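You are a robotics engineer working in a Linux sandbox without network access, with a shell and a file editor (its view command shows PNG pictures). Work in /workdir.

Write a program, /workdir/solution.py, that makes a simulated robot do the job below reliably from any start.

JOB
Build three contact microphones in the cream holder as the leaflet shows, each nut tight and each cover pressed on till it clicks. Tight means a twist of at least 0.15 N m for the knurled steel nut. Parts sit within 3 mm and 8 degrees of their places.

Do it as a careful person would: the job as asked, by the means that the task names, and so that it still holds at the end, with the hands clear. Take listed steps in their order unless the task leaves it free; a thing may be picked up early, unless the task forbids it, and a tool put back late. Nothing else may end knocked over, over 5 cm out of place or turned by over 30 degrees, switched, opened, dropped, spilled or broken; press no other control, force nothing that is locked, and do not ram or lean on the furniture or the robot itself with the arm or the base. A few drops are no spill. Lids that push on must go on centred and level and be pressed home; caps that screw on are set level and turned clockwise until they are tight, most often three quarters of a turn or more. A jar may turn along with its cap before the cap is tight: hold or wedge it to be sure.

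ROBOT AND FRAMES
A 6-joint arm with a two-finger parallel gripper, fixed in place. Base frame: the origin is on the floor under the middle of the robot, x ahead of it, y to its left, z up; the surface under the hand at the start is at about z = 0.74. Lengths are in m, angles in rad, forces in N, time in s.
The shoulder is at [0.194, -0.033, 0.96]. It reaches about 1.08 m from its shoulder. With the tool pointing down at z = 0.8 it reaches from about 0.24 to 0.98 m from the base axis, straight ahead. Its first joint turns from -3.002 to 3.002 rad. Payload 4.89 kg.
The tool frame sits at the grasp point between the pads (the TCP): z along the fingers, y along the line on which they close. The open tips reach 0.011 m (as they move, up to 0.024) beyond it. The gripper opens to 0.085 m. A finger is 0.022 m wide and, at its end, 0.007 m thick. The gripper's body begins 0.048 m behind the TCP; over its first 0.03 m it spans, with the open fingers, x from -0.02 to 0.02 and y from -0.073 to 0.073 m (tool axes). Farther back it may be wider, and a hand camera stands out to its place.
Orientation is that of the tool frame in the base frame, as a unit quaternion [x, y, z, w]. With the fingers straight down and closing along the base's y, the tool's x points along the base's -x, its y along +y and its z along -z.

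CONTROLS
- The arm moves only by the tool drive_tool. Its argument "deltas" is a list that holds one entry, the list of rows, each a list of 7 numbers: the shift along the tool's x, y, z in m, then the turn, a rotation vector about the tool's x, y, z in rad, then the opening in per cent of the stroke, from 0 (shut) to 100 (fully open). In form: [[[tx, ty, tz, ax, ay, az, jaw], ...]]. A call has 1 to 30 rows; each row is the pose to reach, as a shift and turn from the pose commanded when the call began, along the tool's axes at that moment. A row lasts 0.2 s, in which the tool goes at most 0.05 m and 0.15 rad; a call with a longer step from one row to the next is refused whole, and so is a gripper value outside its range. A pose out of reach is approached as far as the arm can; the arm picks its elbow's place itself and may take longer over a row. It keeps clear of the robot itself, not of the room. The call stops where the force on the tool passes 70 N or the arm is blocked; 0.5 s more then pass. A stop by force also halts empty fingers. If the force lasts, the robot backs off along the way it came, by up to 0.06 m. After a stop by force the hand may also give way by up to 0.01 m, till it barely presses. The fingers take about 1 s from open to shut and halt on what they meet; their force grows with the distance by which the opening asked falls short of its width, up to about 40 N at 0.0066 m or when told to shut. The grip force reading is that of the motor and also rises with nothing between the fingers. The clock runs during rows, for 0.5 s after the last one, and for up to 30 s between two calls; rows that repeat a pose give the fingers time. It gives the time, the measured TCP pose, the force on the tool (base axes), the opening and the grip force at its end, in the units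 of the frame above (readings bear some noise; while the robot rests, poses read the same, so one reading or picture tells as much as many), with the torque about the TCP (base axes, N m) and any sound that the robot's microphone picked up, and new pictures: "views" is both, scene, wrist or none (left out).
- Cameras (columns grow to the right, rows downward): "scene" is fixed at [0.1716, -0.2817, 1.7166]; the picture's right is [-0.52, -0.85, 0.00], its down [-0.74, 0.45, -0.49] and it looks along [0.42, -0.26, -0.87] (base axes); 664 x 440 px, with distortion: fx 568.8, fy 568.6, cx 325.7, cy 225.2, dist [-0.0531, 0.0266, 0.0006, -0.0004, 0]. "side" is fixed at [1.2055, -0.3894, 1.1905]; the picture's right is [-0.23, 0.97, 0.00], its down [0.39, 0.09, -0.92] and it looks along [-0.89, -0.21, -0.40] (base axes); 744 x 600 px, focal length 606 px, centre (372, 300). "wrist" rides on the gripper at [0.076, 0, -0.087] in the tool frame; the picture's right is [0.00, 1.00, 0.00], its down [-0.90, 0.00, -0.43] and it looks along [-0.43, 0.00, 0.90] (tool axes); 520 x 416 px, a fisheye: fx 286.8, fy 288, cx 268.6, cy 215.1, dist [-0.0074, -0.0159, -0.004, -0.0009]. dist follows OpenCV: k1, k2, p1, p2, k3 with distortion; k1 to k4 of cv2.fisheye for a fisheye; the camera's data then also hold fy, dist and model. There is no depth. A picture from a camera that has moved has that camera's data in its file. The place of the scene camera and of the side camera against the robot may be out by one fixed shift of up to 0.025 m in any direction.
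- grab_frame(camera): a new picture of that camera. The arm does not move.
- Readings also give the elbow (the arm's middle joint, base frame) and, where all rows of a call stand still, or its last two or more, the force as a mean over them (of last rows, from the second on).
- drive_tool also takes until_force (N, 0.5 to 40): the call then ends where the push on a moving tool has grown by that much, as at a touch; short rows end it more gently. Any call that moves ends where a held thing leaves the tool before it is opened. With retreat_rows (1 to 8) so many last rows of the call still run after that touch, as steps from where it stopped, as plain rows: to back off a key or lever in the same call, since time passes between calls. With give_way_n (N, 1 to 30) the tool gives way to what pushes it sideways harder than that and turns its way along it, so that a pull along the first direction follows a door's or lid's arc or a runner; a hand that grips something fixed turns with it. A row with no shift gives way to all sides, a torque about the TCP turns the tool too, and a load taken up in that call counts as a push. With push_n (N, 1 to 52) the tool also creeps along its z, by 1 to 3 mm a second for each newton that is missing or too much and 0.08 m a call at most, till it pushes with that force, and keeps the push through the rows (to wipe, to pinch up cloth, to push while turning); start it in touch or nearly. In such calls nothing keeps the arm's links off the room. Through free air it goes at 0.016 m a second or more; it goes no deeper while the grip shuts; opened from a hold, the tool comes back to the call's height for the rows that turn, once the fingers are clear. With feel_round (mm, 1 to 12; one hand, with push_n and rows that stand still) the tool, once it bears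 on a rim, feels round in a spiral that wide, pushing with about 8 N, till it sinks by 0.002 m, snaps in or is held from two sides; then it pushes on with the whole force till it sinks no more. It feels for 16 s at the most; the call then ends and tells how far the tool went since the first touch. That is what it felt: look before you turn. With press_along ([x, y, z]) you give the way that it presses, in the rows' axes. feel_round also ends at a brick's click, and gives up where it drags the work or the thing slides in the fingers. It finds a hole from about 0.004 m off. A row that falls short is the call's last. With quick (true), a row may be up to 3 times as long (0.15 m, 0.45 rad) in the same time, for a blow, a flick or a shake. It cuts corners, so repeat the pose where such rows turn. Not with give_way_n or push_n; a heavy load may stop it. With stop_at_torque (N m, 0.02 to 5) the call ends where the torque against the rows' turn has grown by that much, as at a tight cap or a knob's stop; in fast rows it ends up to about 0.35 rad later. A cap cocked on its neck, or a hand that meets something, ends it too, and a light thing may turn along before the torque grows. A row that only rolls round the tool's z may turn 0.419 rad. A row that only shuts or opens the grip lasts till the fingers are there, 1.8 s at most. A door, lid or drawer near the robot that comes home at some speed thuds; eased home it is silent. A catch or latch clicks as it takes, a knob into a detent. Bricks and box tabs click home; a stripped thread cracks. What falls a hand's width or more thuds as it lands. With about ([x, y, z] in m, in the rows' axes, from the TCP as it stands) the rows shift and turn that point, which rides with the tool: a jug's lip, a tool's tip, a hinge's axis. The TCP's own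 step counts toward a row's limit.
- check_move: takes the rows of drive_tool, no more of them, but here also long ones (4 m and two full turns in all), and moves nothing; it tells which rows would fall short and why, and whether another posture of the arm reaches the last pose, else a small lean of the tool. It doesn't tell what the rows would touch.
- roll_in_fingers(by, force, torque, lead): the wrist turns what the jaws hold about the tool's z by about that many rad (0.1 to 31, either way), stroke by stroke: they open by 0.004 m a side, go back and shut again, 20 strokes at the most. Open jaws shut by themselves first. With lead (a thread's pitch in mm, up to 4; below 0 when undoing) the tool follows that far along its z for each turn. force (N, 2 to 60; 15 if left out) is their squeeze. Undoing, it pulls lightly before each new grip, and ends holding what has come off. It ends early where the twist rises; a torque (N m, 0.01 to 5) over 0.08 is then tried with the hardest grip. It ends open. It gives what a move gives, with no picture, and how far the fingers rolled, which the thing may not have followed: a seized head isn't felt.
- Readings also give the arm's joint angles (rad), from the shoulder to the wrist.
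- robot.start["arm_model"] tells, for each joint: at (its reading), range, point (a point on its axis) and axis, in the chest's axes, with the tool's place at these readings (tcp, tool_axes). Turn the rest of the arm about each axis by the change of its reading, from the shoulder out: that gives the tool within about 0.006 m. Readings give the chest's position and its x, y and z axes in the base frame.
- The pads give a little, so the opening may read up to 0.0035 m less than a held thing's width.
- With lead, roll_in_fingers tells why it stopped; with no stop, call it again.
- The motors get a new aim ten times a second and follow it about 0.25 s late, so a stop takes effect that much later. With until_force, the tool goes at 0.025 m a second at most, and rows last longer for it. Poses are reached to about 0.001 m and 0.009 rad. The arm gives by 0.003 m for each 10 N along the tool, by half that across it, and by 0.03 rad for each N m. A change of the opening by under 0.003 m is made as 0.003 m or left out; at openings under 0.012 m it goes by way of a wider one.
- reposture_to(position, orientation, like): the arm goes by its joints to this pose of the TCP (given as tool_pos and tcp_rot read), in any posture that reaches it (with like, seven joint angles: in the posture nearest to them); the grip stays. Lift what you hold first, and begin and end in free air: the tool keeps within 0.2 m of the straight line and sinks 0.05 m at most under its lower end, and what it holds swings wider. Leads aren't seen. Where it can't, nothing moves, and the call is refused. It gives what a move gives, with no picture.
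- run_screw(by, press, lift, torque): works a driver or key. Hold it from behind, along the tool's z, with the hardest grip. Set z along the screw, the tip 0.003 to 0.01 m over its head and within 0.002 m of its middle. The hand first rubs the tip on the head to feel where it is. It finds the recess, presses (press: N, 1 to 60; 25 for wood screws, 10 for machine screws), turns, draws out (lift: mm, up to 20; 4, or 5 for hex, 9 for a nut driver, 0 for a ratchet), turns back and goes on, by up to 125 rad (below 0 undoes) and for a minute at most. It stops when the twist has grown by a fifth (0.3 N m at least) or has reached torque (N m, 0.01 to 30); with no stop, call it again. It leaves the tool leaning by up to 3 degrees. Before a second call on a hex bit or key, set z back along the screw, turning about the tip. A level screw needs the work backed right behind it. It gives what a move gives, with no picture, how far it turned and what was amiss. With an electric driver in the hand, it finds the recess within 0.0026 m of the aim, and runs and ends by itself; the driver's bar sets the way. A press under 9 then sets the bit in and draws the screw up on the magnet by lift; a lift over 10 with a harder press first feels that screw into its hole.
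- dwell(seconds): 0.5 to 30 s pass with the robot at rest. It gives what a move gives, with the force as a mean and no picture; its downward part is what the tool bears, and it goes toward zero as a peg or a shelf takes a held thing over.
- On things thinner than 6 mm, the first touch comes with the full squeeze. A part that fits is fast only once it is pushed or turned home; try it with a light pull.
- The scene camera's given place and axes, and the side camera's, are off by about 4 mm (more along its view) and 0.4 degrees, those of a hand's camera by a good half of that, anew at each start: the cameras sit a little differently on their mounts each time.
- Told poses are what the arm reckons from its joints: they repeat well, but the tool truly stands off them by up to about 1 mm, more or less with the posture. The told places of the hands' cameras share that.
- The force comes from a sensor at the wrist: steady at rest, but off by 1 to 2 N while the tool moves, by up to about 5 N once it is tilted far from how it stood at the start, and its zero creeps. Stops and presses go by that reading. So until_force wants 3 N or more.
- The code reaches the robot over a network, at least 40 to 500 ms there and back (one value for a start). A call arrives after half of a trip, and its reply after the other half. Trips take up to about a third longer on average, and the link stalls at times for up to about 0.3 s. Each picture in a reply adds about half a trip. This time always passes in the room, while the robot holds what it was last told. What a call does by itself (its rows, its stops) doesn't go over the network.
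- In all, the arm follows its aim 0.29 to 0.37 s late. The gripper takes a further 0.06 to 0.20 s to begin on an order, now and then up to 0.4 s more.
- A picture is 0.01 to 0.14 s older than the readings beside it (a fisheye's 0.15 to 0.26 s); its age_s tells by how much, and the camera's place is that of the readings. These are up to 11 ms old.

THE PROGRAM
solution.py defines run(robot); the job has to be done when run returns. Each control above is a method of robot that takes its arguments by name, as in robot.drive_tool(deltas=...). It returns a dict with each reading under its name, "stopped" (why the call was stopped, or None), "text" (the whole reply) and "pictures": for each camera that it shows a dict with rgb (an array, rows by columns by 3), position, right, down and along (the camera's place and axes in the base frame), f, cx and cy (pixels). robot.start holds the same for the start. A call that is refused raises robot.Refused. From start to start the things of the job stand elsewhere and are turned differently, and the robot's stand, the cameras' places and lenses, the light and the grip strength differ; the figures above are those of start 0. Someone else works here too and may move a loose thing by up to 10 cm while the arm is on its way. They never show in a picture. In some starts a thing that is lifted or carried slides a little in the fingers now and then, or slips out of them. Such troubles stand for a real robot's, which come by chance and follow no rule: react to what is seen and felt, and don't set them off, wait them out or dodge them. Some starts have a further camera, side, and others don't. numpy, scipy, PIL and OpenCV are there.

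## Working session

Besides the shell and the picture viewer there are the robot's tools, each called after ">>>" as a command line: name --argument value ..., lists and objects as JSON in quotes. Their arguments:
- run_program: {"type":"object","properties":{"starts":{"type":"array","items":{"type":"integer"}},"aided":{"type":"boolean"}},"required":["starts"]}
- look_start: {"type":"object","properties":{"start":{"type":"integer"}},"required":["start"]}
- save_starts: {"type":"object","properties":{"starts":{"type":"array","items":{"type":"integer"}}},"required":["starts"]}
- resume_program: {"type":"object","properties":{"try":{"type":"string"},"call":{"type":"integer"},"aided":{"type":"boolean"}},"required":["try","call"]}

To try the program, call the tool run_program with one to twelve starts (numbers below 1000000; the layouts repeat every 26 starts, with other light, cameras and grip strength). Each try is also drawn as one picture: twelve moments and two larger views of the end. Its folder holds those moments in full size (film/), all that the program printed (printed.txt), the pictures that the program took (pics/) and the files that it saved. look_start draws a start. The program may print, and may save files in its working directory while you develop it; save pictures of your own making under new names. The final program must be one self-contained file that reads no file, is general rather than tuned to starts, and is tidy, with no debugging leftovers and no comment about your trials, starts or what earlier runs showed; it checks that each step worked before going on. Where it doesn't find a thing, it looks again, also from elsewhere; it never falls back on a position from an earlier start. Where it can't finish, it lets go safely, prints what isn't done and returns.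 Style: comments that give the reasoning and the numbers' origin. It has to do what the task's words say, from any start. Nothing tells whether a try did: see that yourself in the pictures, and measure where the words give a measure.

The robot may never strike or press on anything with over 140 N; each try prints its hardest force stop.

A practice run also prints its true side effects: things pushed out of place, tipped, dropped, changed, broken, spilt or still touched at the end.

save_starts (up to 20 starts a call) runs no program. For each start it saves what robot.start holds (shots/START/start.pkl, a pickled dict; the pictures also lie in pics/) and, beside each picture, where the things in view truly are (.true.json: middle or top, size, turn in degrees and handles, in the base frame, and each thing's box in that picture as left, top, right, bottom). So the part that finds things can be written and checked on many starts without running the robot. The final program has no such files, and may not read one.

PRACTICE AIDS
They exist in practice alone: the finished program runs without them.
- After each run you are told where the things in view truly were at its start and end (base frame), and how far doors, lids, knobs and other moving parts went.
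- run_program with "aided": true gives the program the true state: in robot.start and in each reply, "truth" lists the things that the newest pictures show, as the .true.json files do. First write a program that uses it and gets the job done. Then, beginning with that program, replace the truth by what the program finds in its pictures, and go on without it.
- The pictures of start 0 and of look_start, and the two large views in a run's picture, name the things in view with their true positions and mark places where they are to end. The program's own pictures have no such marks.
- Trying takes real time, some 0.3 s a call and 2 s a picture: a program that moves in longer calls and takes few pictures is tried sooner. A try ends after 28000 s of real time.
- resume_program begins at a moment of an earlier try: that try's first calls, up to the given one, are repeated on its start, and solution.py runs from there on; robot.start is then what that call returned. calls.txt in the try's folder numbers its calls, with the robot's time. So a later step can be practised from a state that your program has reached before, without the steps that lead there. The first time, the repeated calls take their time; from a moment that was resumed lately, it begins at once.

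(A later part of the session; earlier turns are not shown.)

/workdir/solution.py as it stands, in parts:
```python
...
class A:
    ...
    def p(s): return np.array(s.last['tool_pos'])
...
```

View /workdir/tmp/m0.png

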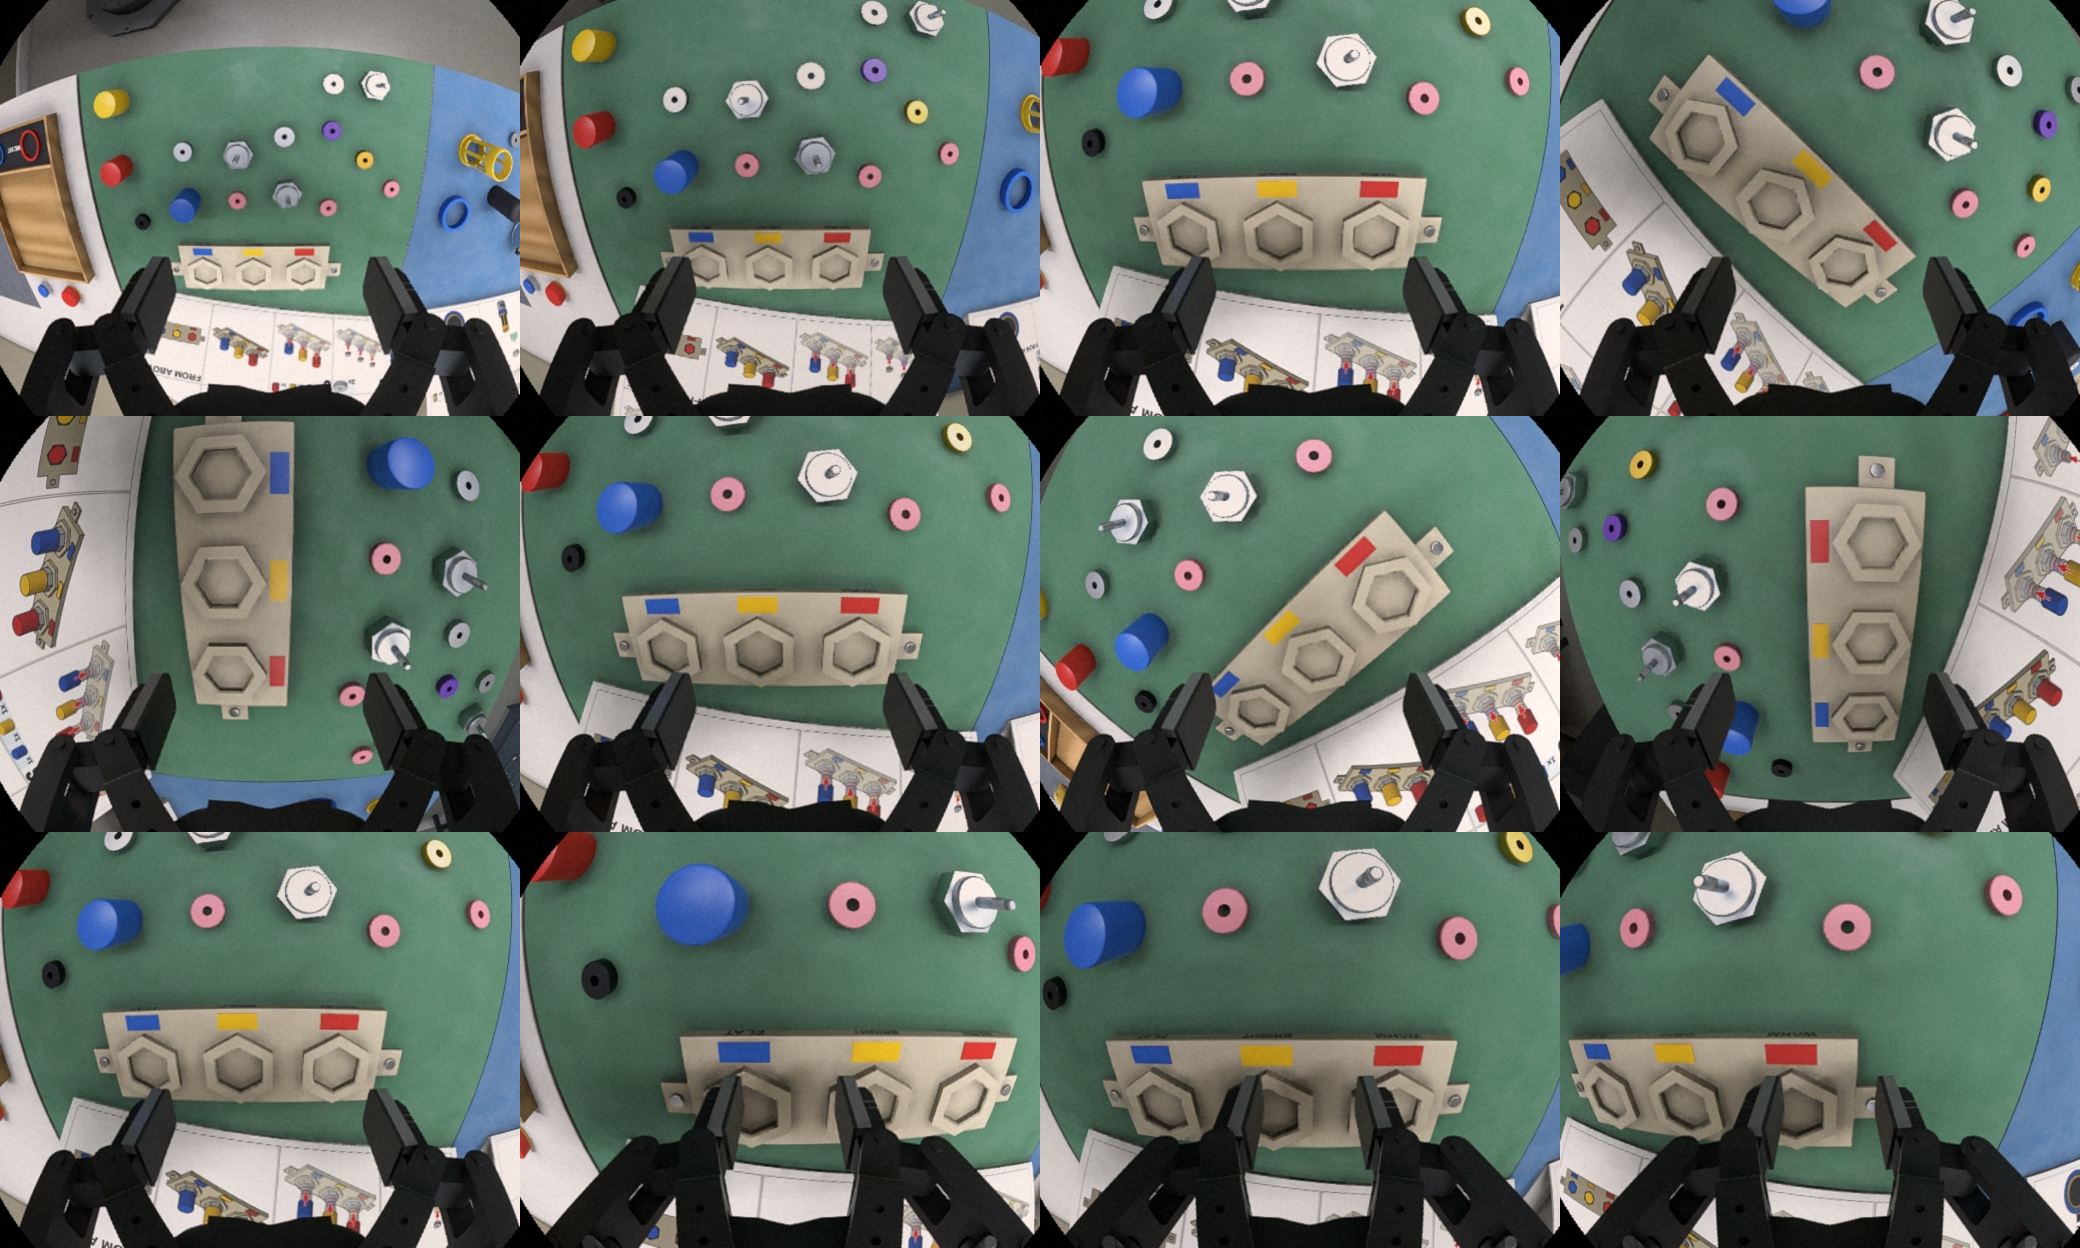

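View /workdir/tmp/m1.png

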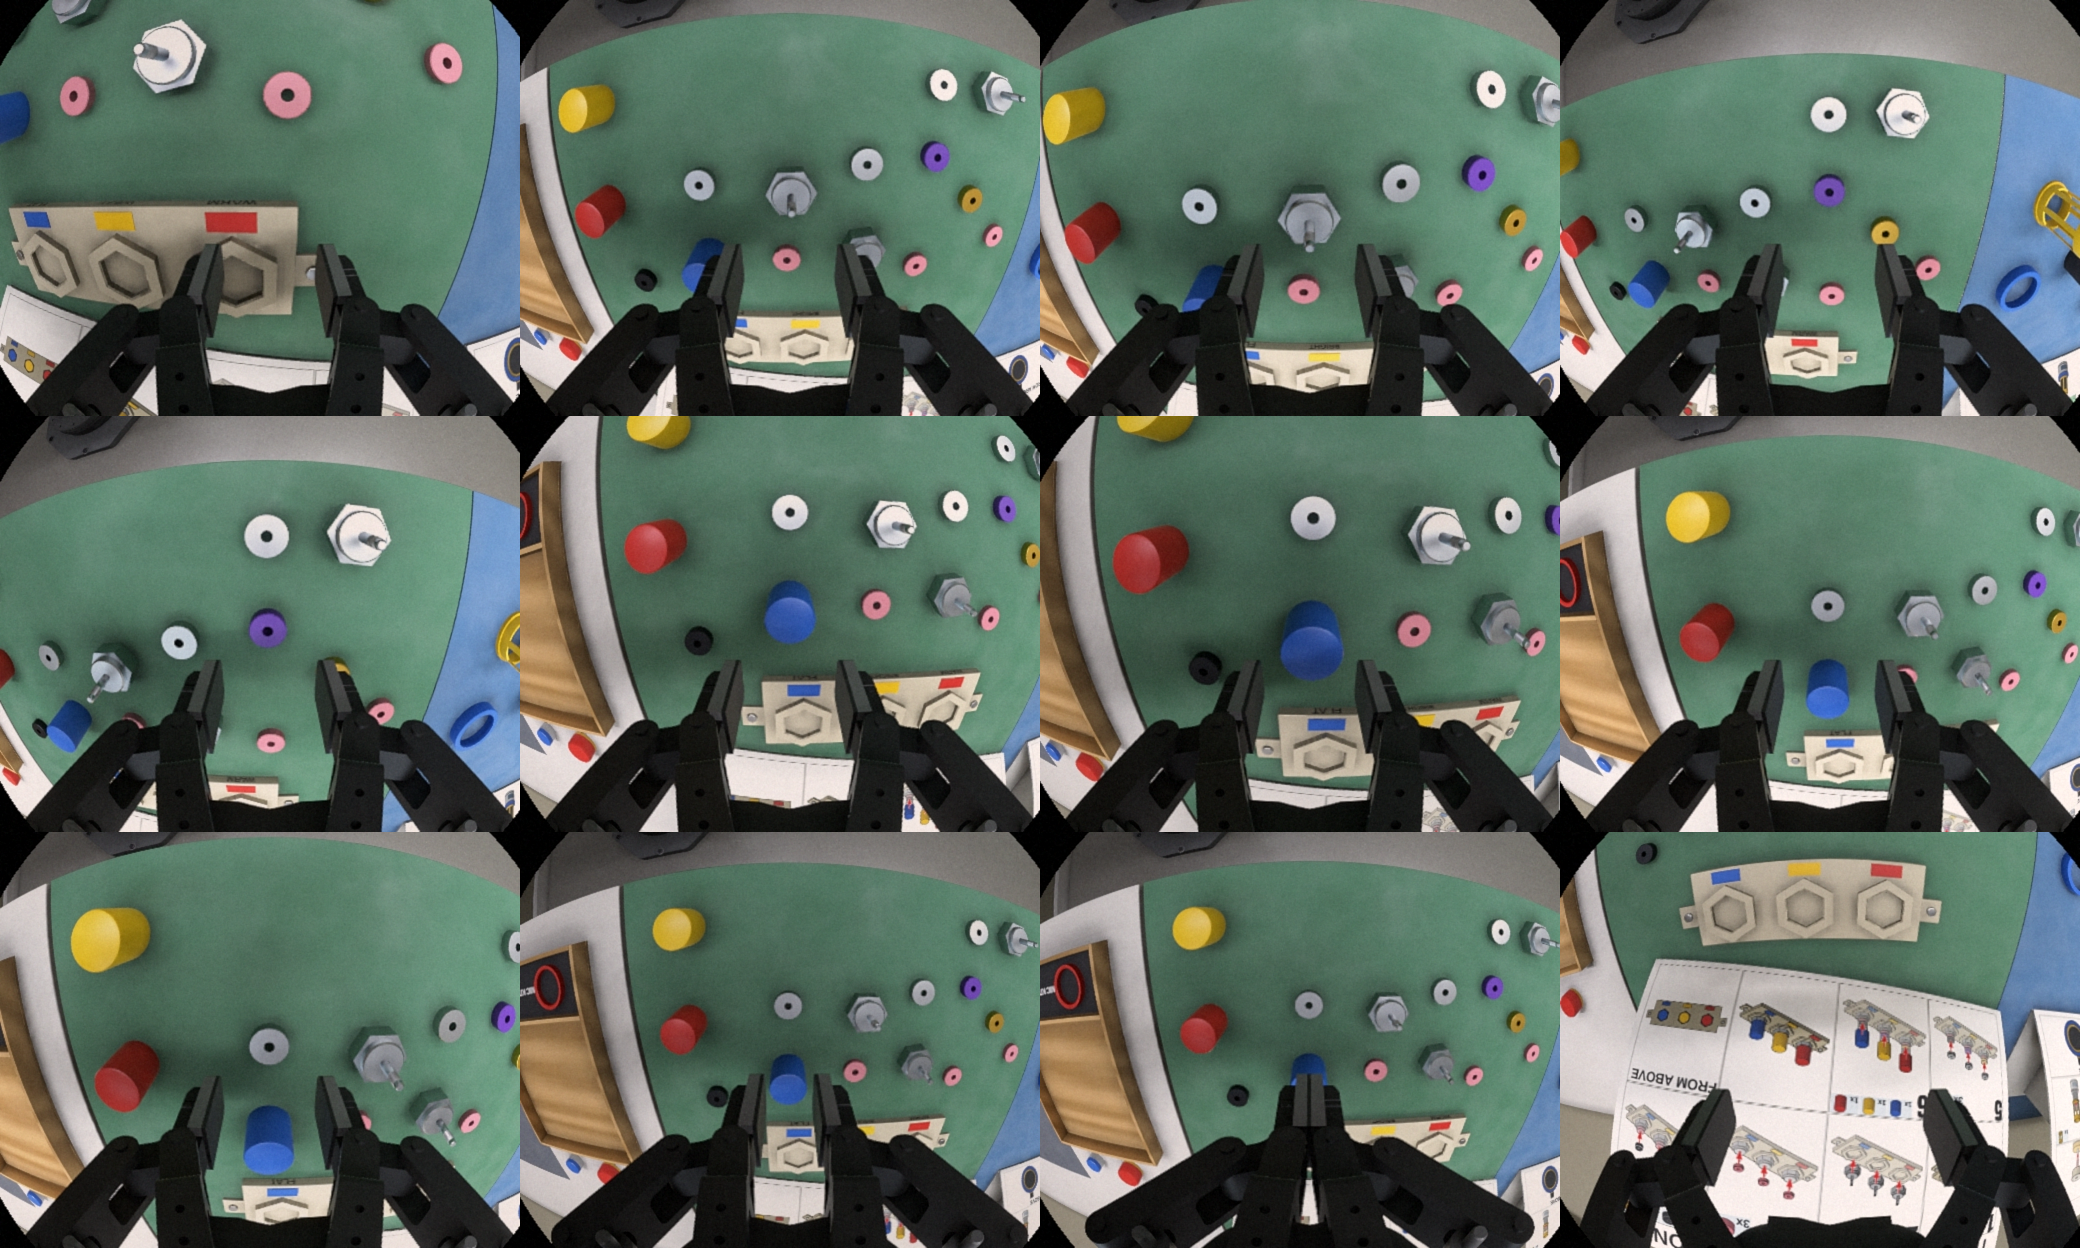

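```bash
cd /workdir; mkdir -p dev; cat > dev/geo.py <<'E'
import numpy as np, cv2, pickle, json
from scipy.spatial.transform import Rotation as Rot
np.set_printoptions(precision=4,suppress=True,linewidth=200)
def project(c,P):
    P=np.asarray(P,float)
    M=np.array([c['right'],c['down'],c['along']])
    q=(P-np.array(c['position']))@M.T
    x,y,z=q[...,0],q[...,1],q[...,2]
    fy=c.get('fy',c['f'])
    if c.get('model')=='fisheye':
        r=np.hypot(x,y);t=np.arctan2(r,z);k=c['dist'];t2=t*t
        s=t*(1+t2*(k[0]+t2*(k[1]+t2*(k[2]+t2*k[3]))))/np.maximum(r,1e-12)
        u,v=x*s,y*s
    else:
        u,v=x/z,y/z
        if 'dist' in c:
            k1,k2,p1,p2,k3=c['dist'];r2=u*u+v*v;s=1+r2*(k1+r2*(k2+r2*k3))
            u,v=u*s+2*p1*u*v+p2*(r2+2*u*u),v*s+p1*(r2+2*v*v)+2*p2*u*v
    return np.stack([c['f']*u+c['cx'],fy*v+c['cy']],-1)
def topview(c,x0,x1,y0,y1,z,res):
    xs=np.arange(x0,x1,res);ys=np.arange(y1,y0,-res)
    X,Y=np.meshgrid(xs,ys)
    uv=project(c,np.stack([X,Y,np.full_like(X,z)],-1)).astype(np.float32)
    return cv2.remap(c['rgb'],uv[...,0],uv[...,1],cv2.INTER_CUBIC)
def start(i): return pickle.load(open(f'/workdir/shots/{i}/start.pkl','rb'))
def truth(i):
    T={}
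    for c in ('scene','wrist','side'):
        for t in json.load(open(f'/workdir/shots/{i}/pics/000_{c}.true.json'))['things']:
            T[(t['name'],tuple(t['centre']))]=t
    return list(T.values())
def save(n,rgb): cv2.imwrite('/workdir/tmp/'+n,np.ascontiguousarray(rgb[...,::-1]))
def grid(ims,n):
    ims=list(ims)
    while len(ims)%n: ims.append(np.zeros_like(ims[0]))
    return np.vstack([np.hstack(ims[i:i+n]) for i in range(0,len(ims),n)])
E
cd dev; python3 - <<'E'
from geo import *
ims=[]
for i in range(26):
    d=start(i);c=d['pictures']['scene']
    im=topview(c,0,0.9,-1.0,-0.35,0.748,0.002).copy()
    px=lambda p:(int(round(p[0]/0.002)),int(round((-0.35-p[1])/0.002)))
    for t in truth(i): cv2.circle(im,px(t['centre']),2,(255,0,255),-1)
    cv2.circle(im,px((0.06,0)),int(0.925/0.002),(255,255,255),1)
    cv2.putText(im,str(i),(5,20),0,0.7,(255,0,0),2)
    ims.append(im)
save('m0.png',grid(ims[:16],4));save('m1.png',grid(ims[16:],4))
print(start(10)['arm_model'])
E
```

```text
{'at': [-0.4468, -0.0096, 0.0, 1.73765, 1.72788, 1.57062, -0.44698], 'range': [[-2.96706, 2.96706], [-1.65806, 1.95477], [0.0, 0.0], [0.03491, 2.86234], [-1.15192, 4.76475], [-2.96706, 2.96706], [-3.05433, 3.05433]], 'point': [[0.06, 0.0, 0.0], [0.1196, 0.1245, 0.0], [0.1196, 0.1245, 0.0], [0.0593, 0.0081, 0.425], [0.4085, -0.1592, 0.3636], [0.4634, -0.0447, 0.3636], [0.5535, -0.0879, 0.2636]], 'axis': [[0.0, 0.0, 1.0], [0.4321, 0.9018, 0.0], [0.0, 0.0, 0.0], [0.4321, 0.9018, 0.0], [-0.4321, -0.9018, 0.0], [-0.9018, 0.4321, 0.0001], [0.0, 0.0003, -1.0]], 'slides': [False, False, False, False, False, False, False], 'tcp': [0.5535, -0.0878, 0.1215], 'tool_axes': [[-1.0, -0.0001, 0.0], [-0.0001, 1.0, 0.0003], [0.0, 0.0003, -1.0]]}
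```

View /workdir/tmp/m0.png

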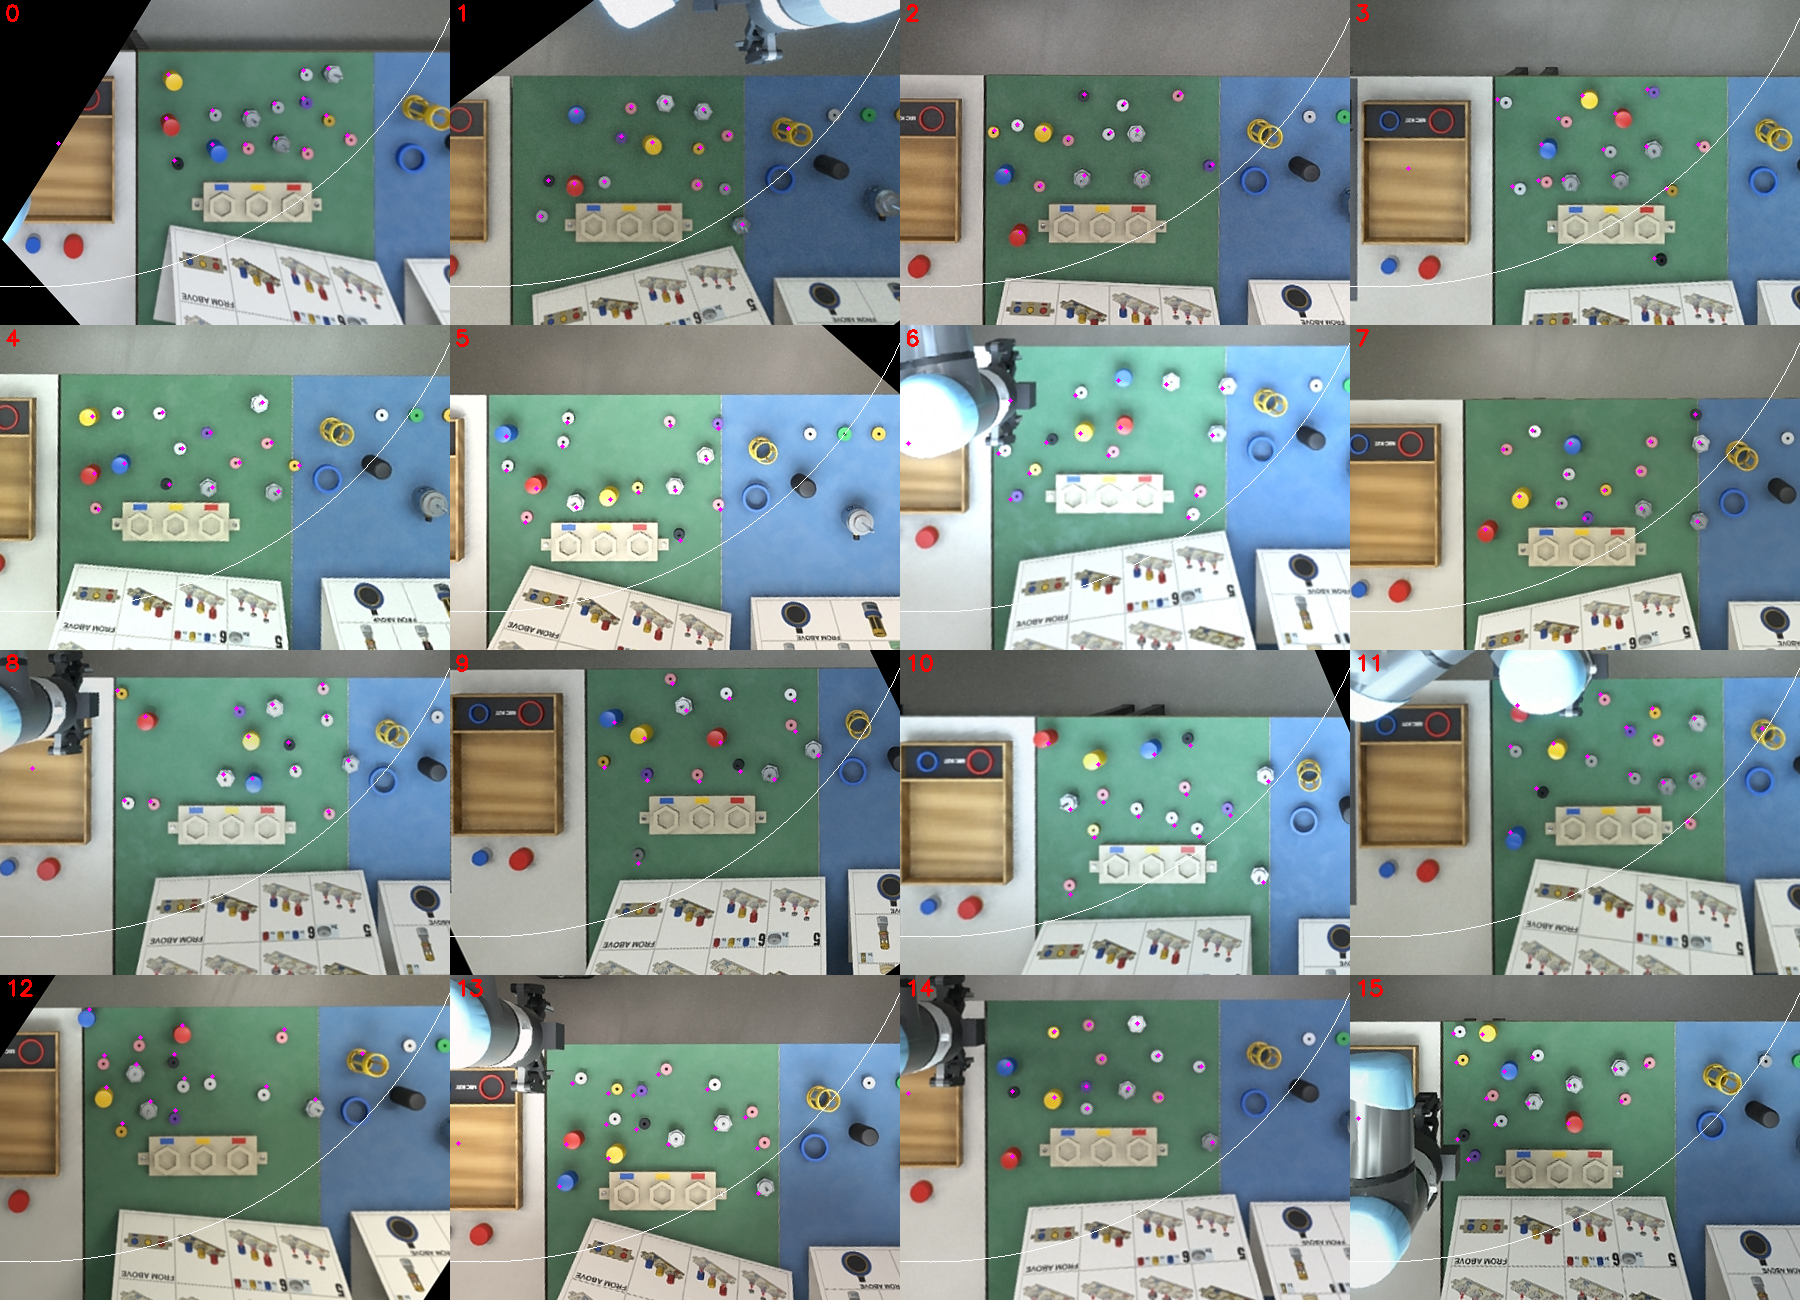

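View /workdir/tmp/m1.png

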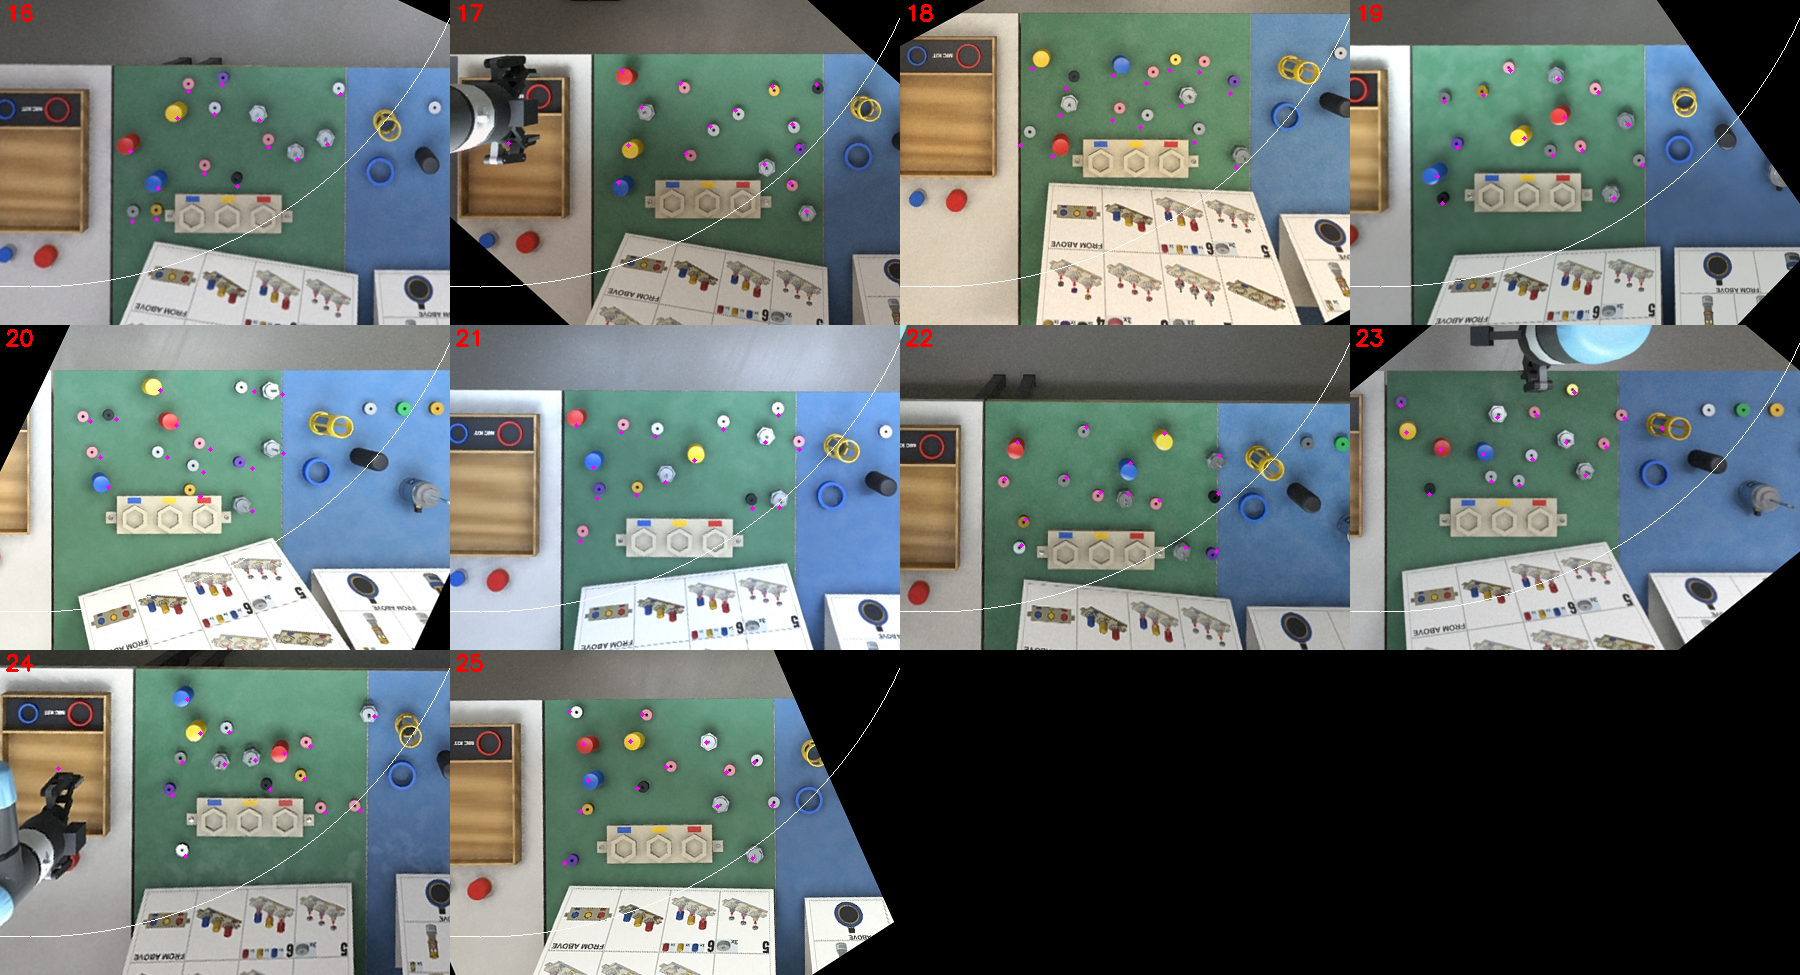

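```bash
cd /workdir/dev; python3 - <<'E'
from geo import *
L=[l for l in pickle.load(open('../runs/004_start0/log.pkl','rb')) if 'wrist' in l.get('pictures',{})]
ims=[]
for k in (2,4,7,10):
    c=L[k]['pictures']['wrist']
    im=topview(c,0.37,0.67,-0.80,-0.70,0.748,0.0002).copy()
    ims.append(im)
save('m0.png',grid(ims,1))
ims=[]
for k,(u,v) in ((13,(268,215)),(9,(440,70)),(11,(165,60)),(15,(268,215)),(15,(268,120)),(17,(270,220))):
    c=L[k]['pictures']['wrist']['rgb']
    ims.append(cv2.resize(c[max(v-55,0):max(v-55,0)+110,u-55:u+55],None,fx=5,fy=5,interpolation=cv2.INTER_CUBIC))
save('m1.png',grid(ims,3))
E
```

```text
(no output)
```

View /workdir/tmp/m0.png

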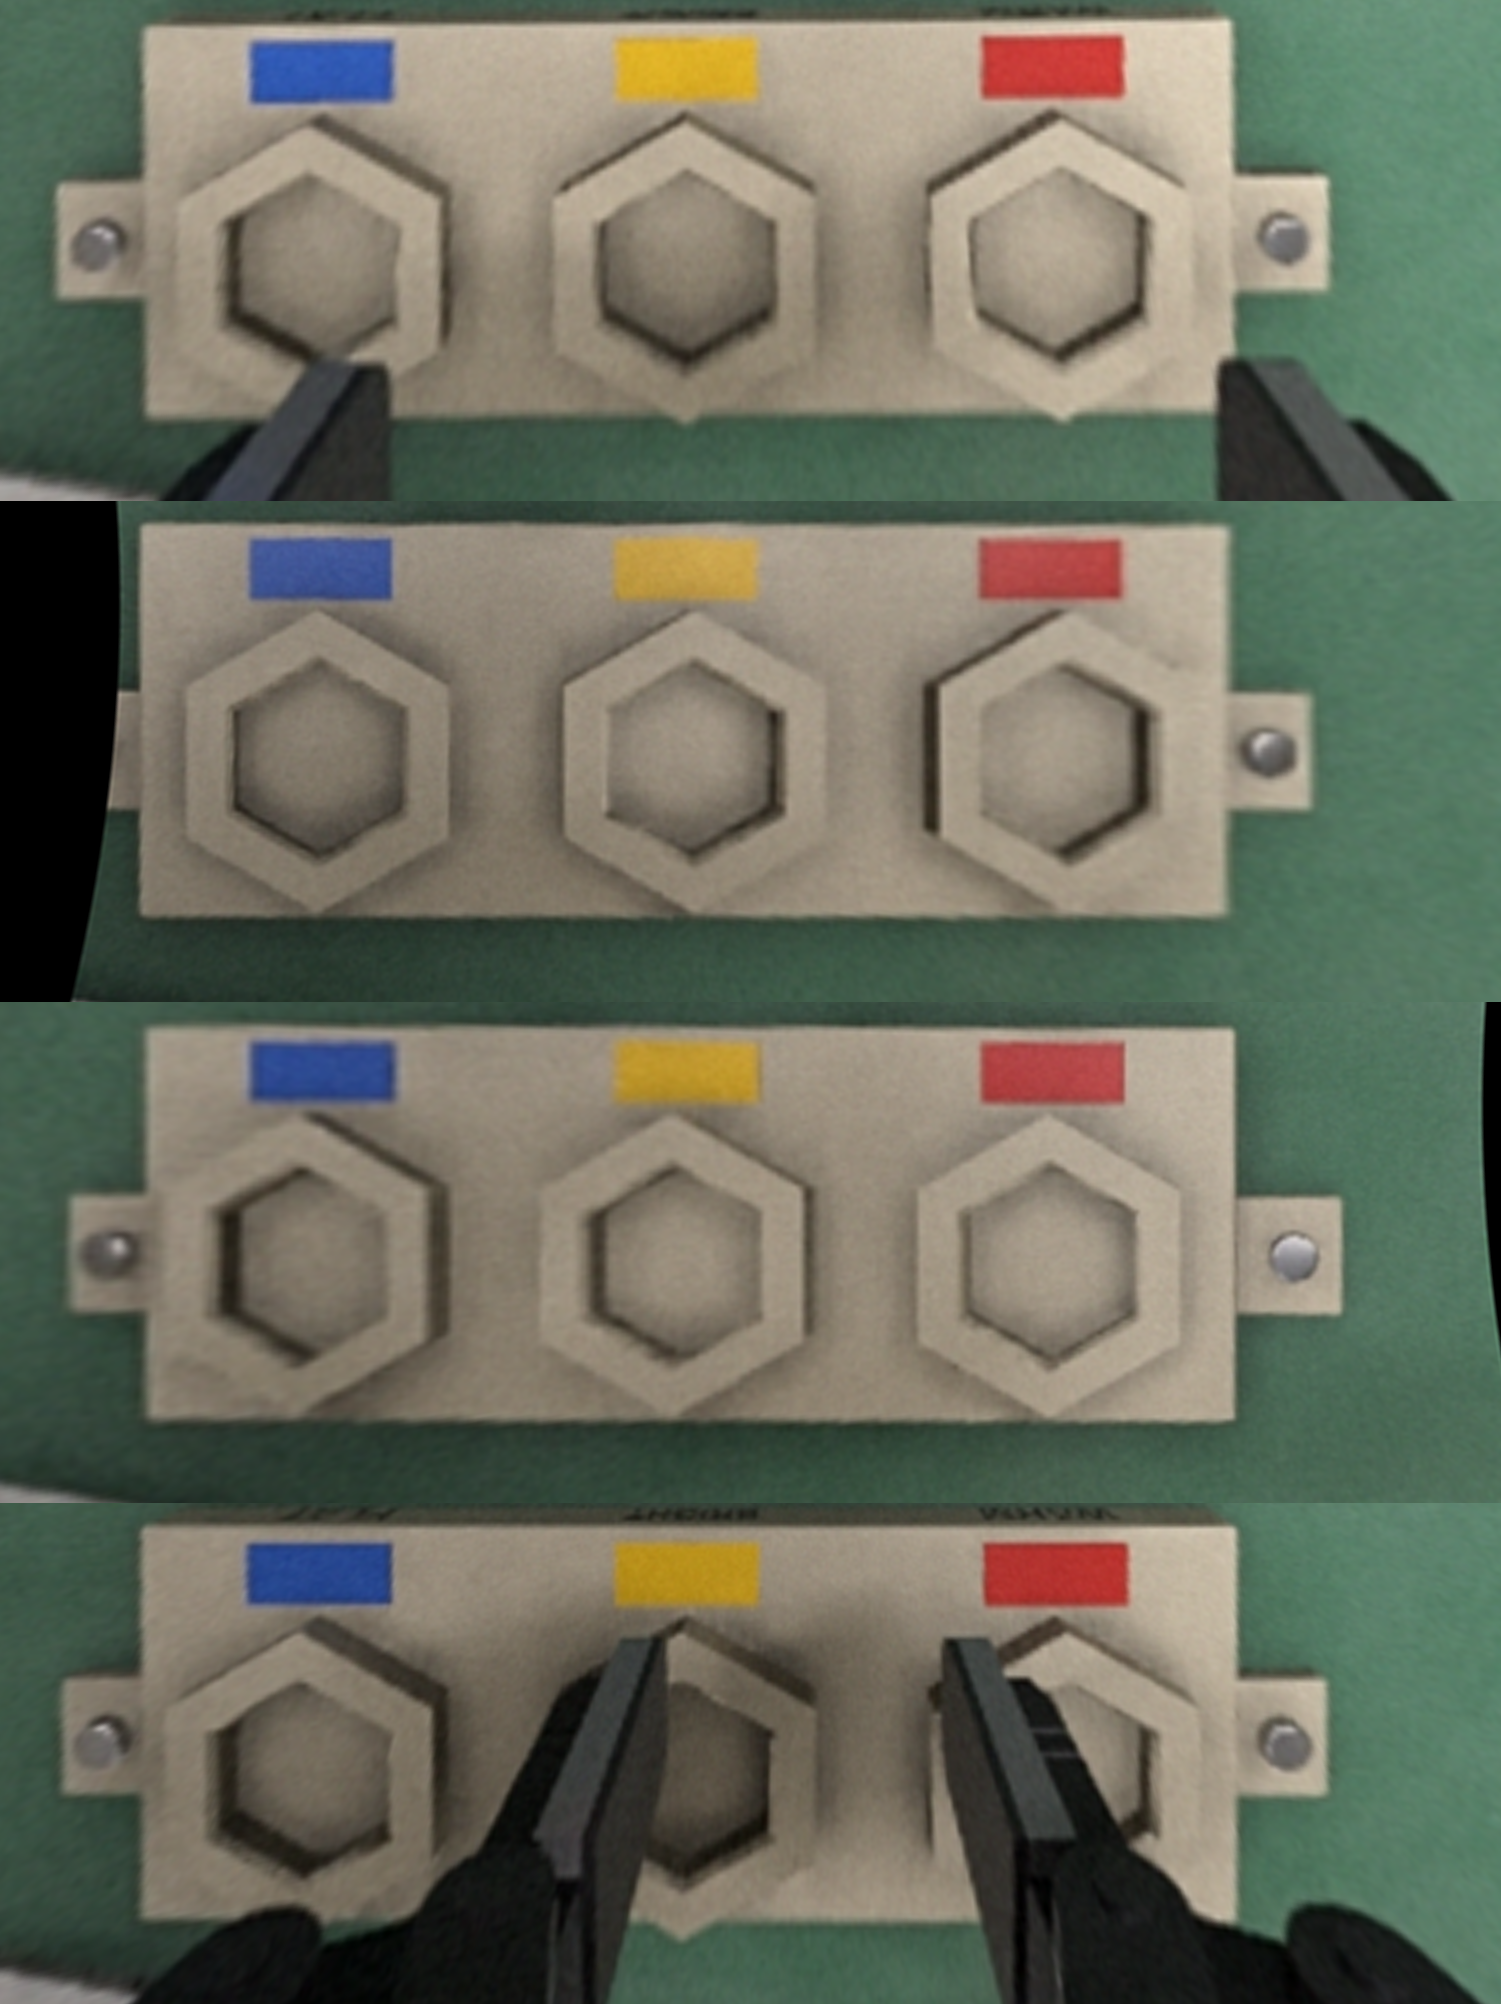

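View /workdir/tmp/m1.png

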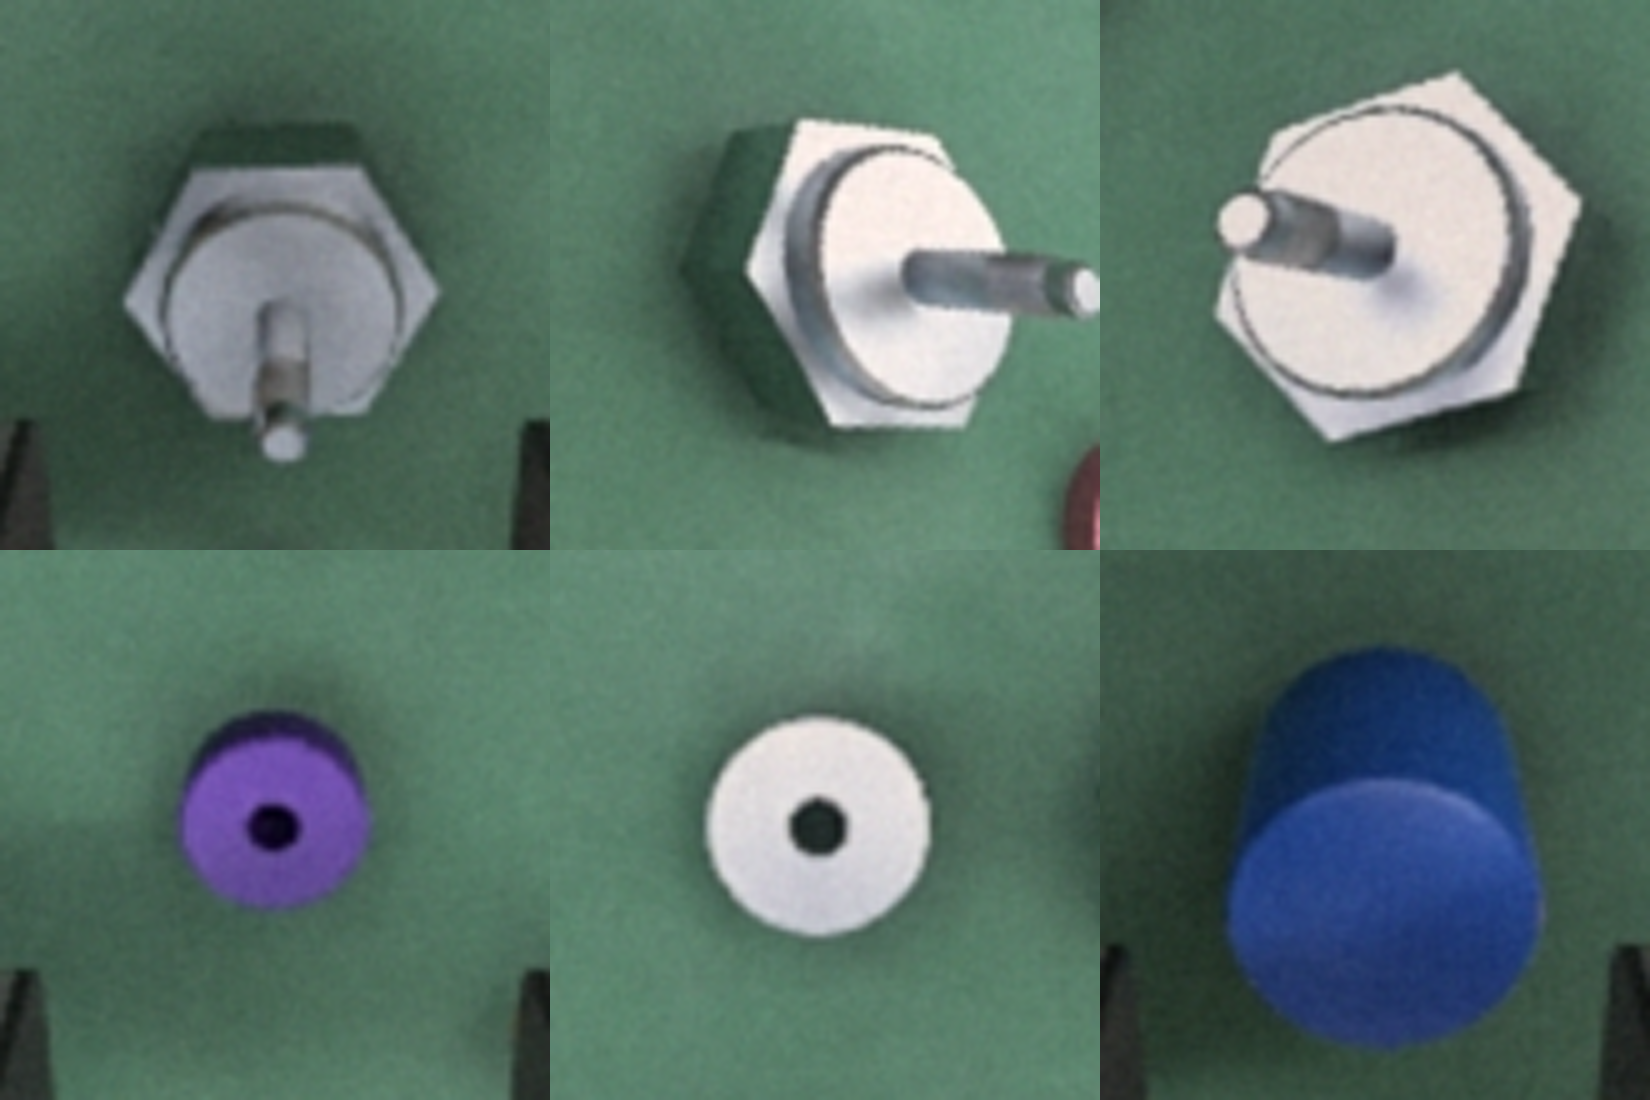

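```bash
cd /workdir/dev; cat > fit0.py <<'E'
from geo import *
from scipy.optimize import least_squares
from scipy.ndimage import map_coordinates
import sys
L=[l for l in pickle.load(open('../runs/004_start0/log.pkl','rb')) if 'wrist' in l.get('pictures',{})]
V=[L[k]['pictures']['wrist'] for k in (1,2,3,4,5,6,7,8,9,10,11,22)]
def cam(c,m):
    M=np.array([c['right'],c['down'],c['along']]).T
    u,_,vt=np.linalg.svd(M);M=u@vt
    M2=M@Rot.from_rotvec(m[3:6]).as_matrix()
    d=dict(c);d['position']=c['position']+M@m[:3];d['right'],d['down'],d['along']=M2.T
    return d
names='x y yaw z hl yf yb pitch ly lw lh ri ro zr'.split()
h0=np.array([0.507,-0.7495,0,0.748,0.108,0.0445,-0.033,0.073,0.036,0.014,0.006,0.017,0.026,0.005])
def poly(c,n):
    c=np.array(c,float);P=[];N=[]
    for a,b in zip(c,np.roll(c,-1,0)):
        t=(b-a)/np.linalg.norm(b-a)
        for s in np.linspace(.15,.85,n): P.append(a+s*(b-a));N.append([t[1],-t[0],0])
    return np.array(P),np.array(N)
def model(h):
    x,y,yaw,z,hl,yf,yb,pitch,ly,lw,lh,ri,ro,zr=h
    out=[];kind=[]
    out.append(poly([[-hl,yb,0],[hl,yb,0],[hl,yf,0],[-hl,yf,0]],16));kind+= [0]*64
    for k in (-1,0,1):
        cx=k*pitch
        out.append(poly([[cx-lw,ly-lh,0],[cx+lw,ly-lh,0],[cx+lw,ly+lh,0],[cx-lw,ly+lh,0]],5));kind+=[1]*20
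        a=np.radians(30+60*np.arange(6))
        for r,kk in ((ri,2),(ro,3)):
            out.append(poly(np.c_[cx+r/np.cos(np.pi/6)*np.cos(a),r/np.cos(np.pi/6)*np.sin(a),np.full(6,zr)],4));kind+=[kk]*24
    P=np.vstack([o[0] for o in out]);N=np.vstack([o[1] for o in out])
    R=Rot.from_rotvec([0,0,yaw]).as_matrix()
    return P@R.T+[x,y,z],N@R.T,np.array(kind)
def edges(c,P,N,kind,w):
    uv=project(c,P);T=np.cross([0,0,1],N)
    t=project(c,P+T*1e-4)-uv;t/=np.linalg.norm(t,axis=1)[:,None]
    n=np.c_[t[:,1],-t[:,0]];n*=np.sign(((project(c,P+N*1e-4)-uv)*n).sum(1))[:,None]
    s=np.arange(-w-1,w+1.01,0.25)
    S=uv[:,None,None]+n[:,None,None]*s[None,:,None,None]+t[:,None,None]*np.array([-1,0,1])[None,None,:,None]
    im=c['rgb'].astype(np.float32)
    prof=cv2.remap(im,S[...,0].reshape(len(P),-1).astype(np.float32),S[...,1].reshape(len(P),-1).astype(np.float32),cv2.INTER_CUBIC).reshape(len(P),len(s),3,3).mean(2)
    g=prof[:,6:]-prof[:,:-6];ss=s[3:-3]
    sc=np.where((kind==1)[:,None],np.linalg.norm(g,axis=2),np.where((kind==2)[:,None],g.mean(2),-g.mean(2))*1.7)
    i=sc[:,1:-1].argmax(1)+1;r=np.arange(len(P))
    a,b,cc=sc[r,i-1],sc[r,i],sc[r,i+1]
    off=ss[i]+0.25*0.5*(a-cc)/np.minimum(a-2*b+cc,-1e-6)
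    ok=(b>20)&(b>=a)&(b>=cc)&(uv[:,0]>8)&(uv[:,0]<512)&(uv[:,1]>8)&(uv[:,1]<240+0*uv[:,0])
    ok|=(b>20)&(b>=a)&(b>=cc)&(uv[:,1]<330)&(uv[:,1]>8)&(prof.max(2).min(1)>60)&(uv[:,0]>8)&(uv[:,0]<512)
    return uv+n*off[:,None],n,ok
m=np.zeros(6);h=h0.copy()
for w in (4,3,2,1.5,1.5):
    P,N,kind=model(h);E=[edges(cam(c,m),P,N,kind,w) for c in V]
    def res(x,split=False):
        P,N,_=model(x[6:20]);out=[]
        for j,(c,(e,n,ok)) in enumerate(zip(V,E)):
            cc=cam(c,x[:6]);cc['cx']+=x[20];cc['cy']+=x[21]
            out.append(((project(cc,P)-e)*n).sum(1)[ok])
        return out if split else np.concatenate(out+[x[20:22]*100])
    r=least_squares(res,np.r_[m,h,0,0],loss='soft_l1',f_scale=0.3,x_scale=1e-3)
    m,h=r.x[:6],r.x[6:20]
    print(w,m*1e3,dict(zip(names,(h*1e3).round(2).tolist())),np.median(abs(r.fun)))
print([ (len(o),round(float(np.median(abs(o))),2)) for o in res(r.x,True)])
# per-view holder shift
P,N,kind=model(h)
for c,(e,n,ok) in zip(V,E):
    cc=cam(c,m)
    f=lambda d:((project(cc,(P-h[[0,1,3]])@Rot.from_rotvec([0,0,d[3]]).as_matrix().T+h[[0,1,3]]+d[:3])-e)*n).sum(1)[ok]
    r=least_squares(f,np.zeros(4),loss='soft_l1',f_scale=0.3,x_scale=1e-3)
    print(r.x*1e3,np.median(abs(r.fun)).round(3))
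pickle.dump((m,h),open('cal0.pkl','wb'))
E
python3 fit0.py
```

```text
4 [-0.3317  0.4259  0.2901 -4.6598  0.195   0.097 ] {'x': 507.61, 'y': -750.69, 'yaw': 0.55, 'z': 751.21, 'hl': 107.39, 'yf': 46.08, 'yb': -31.55, 'pitch': 71.93, 'ly': 37.18, 'lw': 14.02, 'lh': 6.39, 'ri': 17.03, 'ro': 25.02, 'zr': 5.46} 0.2971754185309111
3 [-0.3262  0.4042  0.2791 -5.0405  0.0876  0.158 ] {'x': 507.62, 'y': -750.67, 'yaw': 0.62, 'z': 751.34, 'hl': 107.34, 'yf': 46.05, 'yb': -31.54, 'pitch': 71.89, 'ly': 37.11, 'lw': 14.02, 'lh': 6.32, 'ri': 17.02, 'ro': 25.0, 'zr': 5.51} 0.2856441700592636
2 [-0.3464  0.5736  0.3929 -4.0575  0.1072  0.4319] {'x': 507.6, 'y': -750.68, 'yaw': 0.38, 'z': 751.15, 'hl': 107.36, 'yf': 46.01, 'yb': -31.55, 'pitch': 71.9, 'ly': 36.8, 'lw': 14.03, 'lh': 6.04, 'ri': 17.01, 'ro': 24.99, 'zr': 5.56} 0.2600397093475242
1.5 [-0.318   0.6049  0.2538 -4.2389  0.0151  0.4271] {'x': 507.6, 'y': -750.69, 'yaw': 0.38, 'z': 751.27, 'hl': 107.37, 'yf': 46.02, 'yb': -31.55, 'pitch': 71.91, 'ly': 36.81, 'lw': 14.03, 'lh': 6.02, 'ri': 17.05, 'ro': 25.0, 'zr': 5.61} 0.2520516501227623
1.5 [-0.3119  0.6027  0.2636 -4.2245 -0.0314  0.4343] {'x': 507.6, 'y': -750.7, 'yaw': 0.35, 'z': 751.25, 'hl': 107.38, 'yf': 46.03, 'yb': -31.55, 'pitch': 71.91, 'ly': 36.82, 'lw': 14.03, 'lh': 6.02, 'ri': 17.06, 'ro': 25.0, 'zr': 5.62} 0.25139662077201463
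[(215, 0.25), (230, 0.33), (232, 0.24), (224, 0.28), (229, 0.27), (235, 0.2), (238, 0.27), (227, 0.22), (175, 0.23), (155, 0.26), (186, 0.3), (257, 0.21)]
[-0.1448  0.5569  0.3243 -0.1039] 0.197
[ 0.1077 -0.2325 -0.0541  5.9325] 0.198
[-0.1034  0.1179 -0.1008 -1.4679] 0.163
[ 0.1709 -0.132  -0.2864 -1.5174] 0.23
[ 0.0491 -0.2353  0.04    0.4635] 0.181
[-0.0305  0.1122  0.2015  1.4106] 0.184
[ 0.0323 -0.0608  0.1483 -1.4874] 0.234
[-0.1454  0.0952  0.1571 -0.8658] 0.222
[-0.0414  0.2313  0.1462  0.1776] 0.197
[ 0.0645  0.1602  0.1263 -0.7385] 0.232
[-0.0685 -0.146  -0.019  -0.8187] 0.265
[ 0.096  -0.1395 -0.6499  0.9211] 0.196
```

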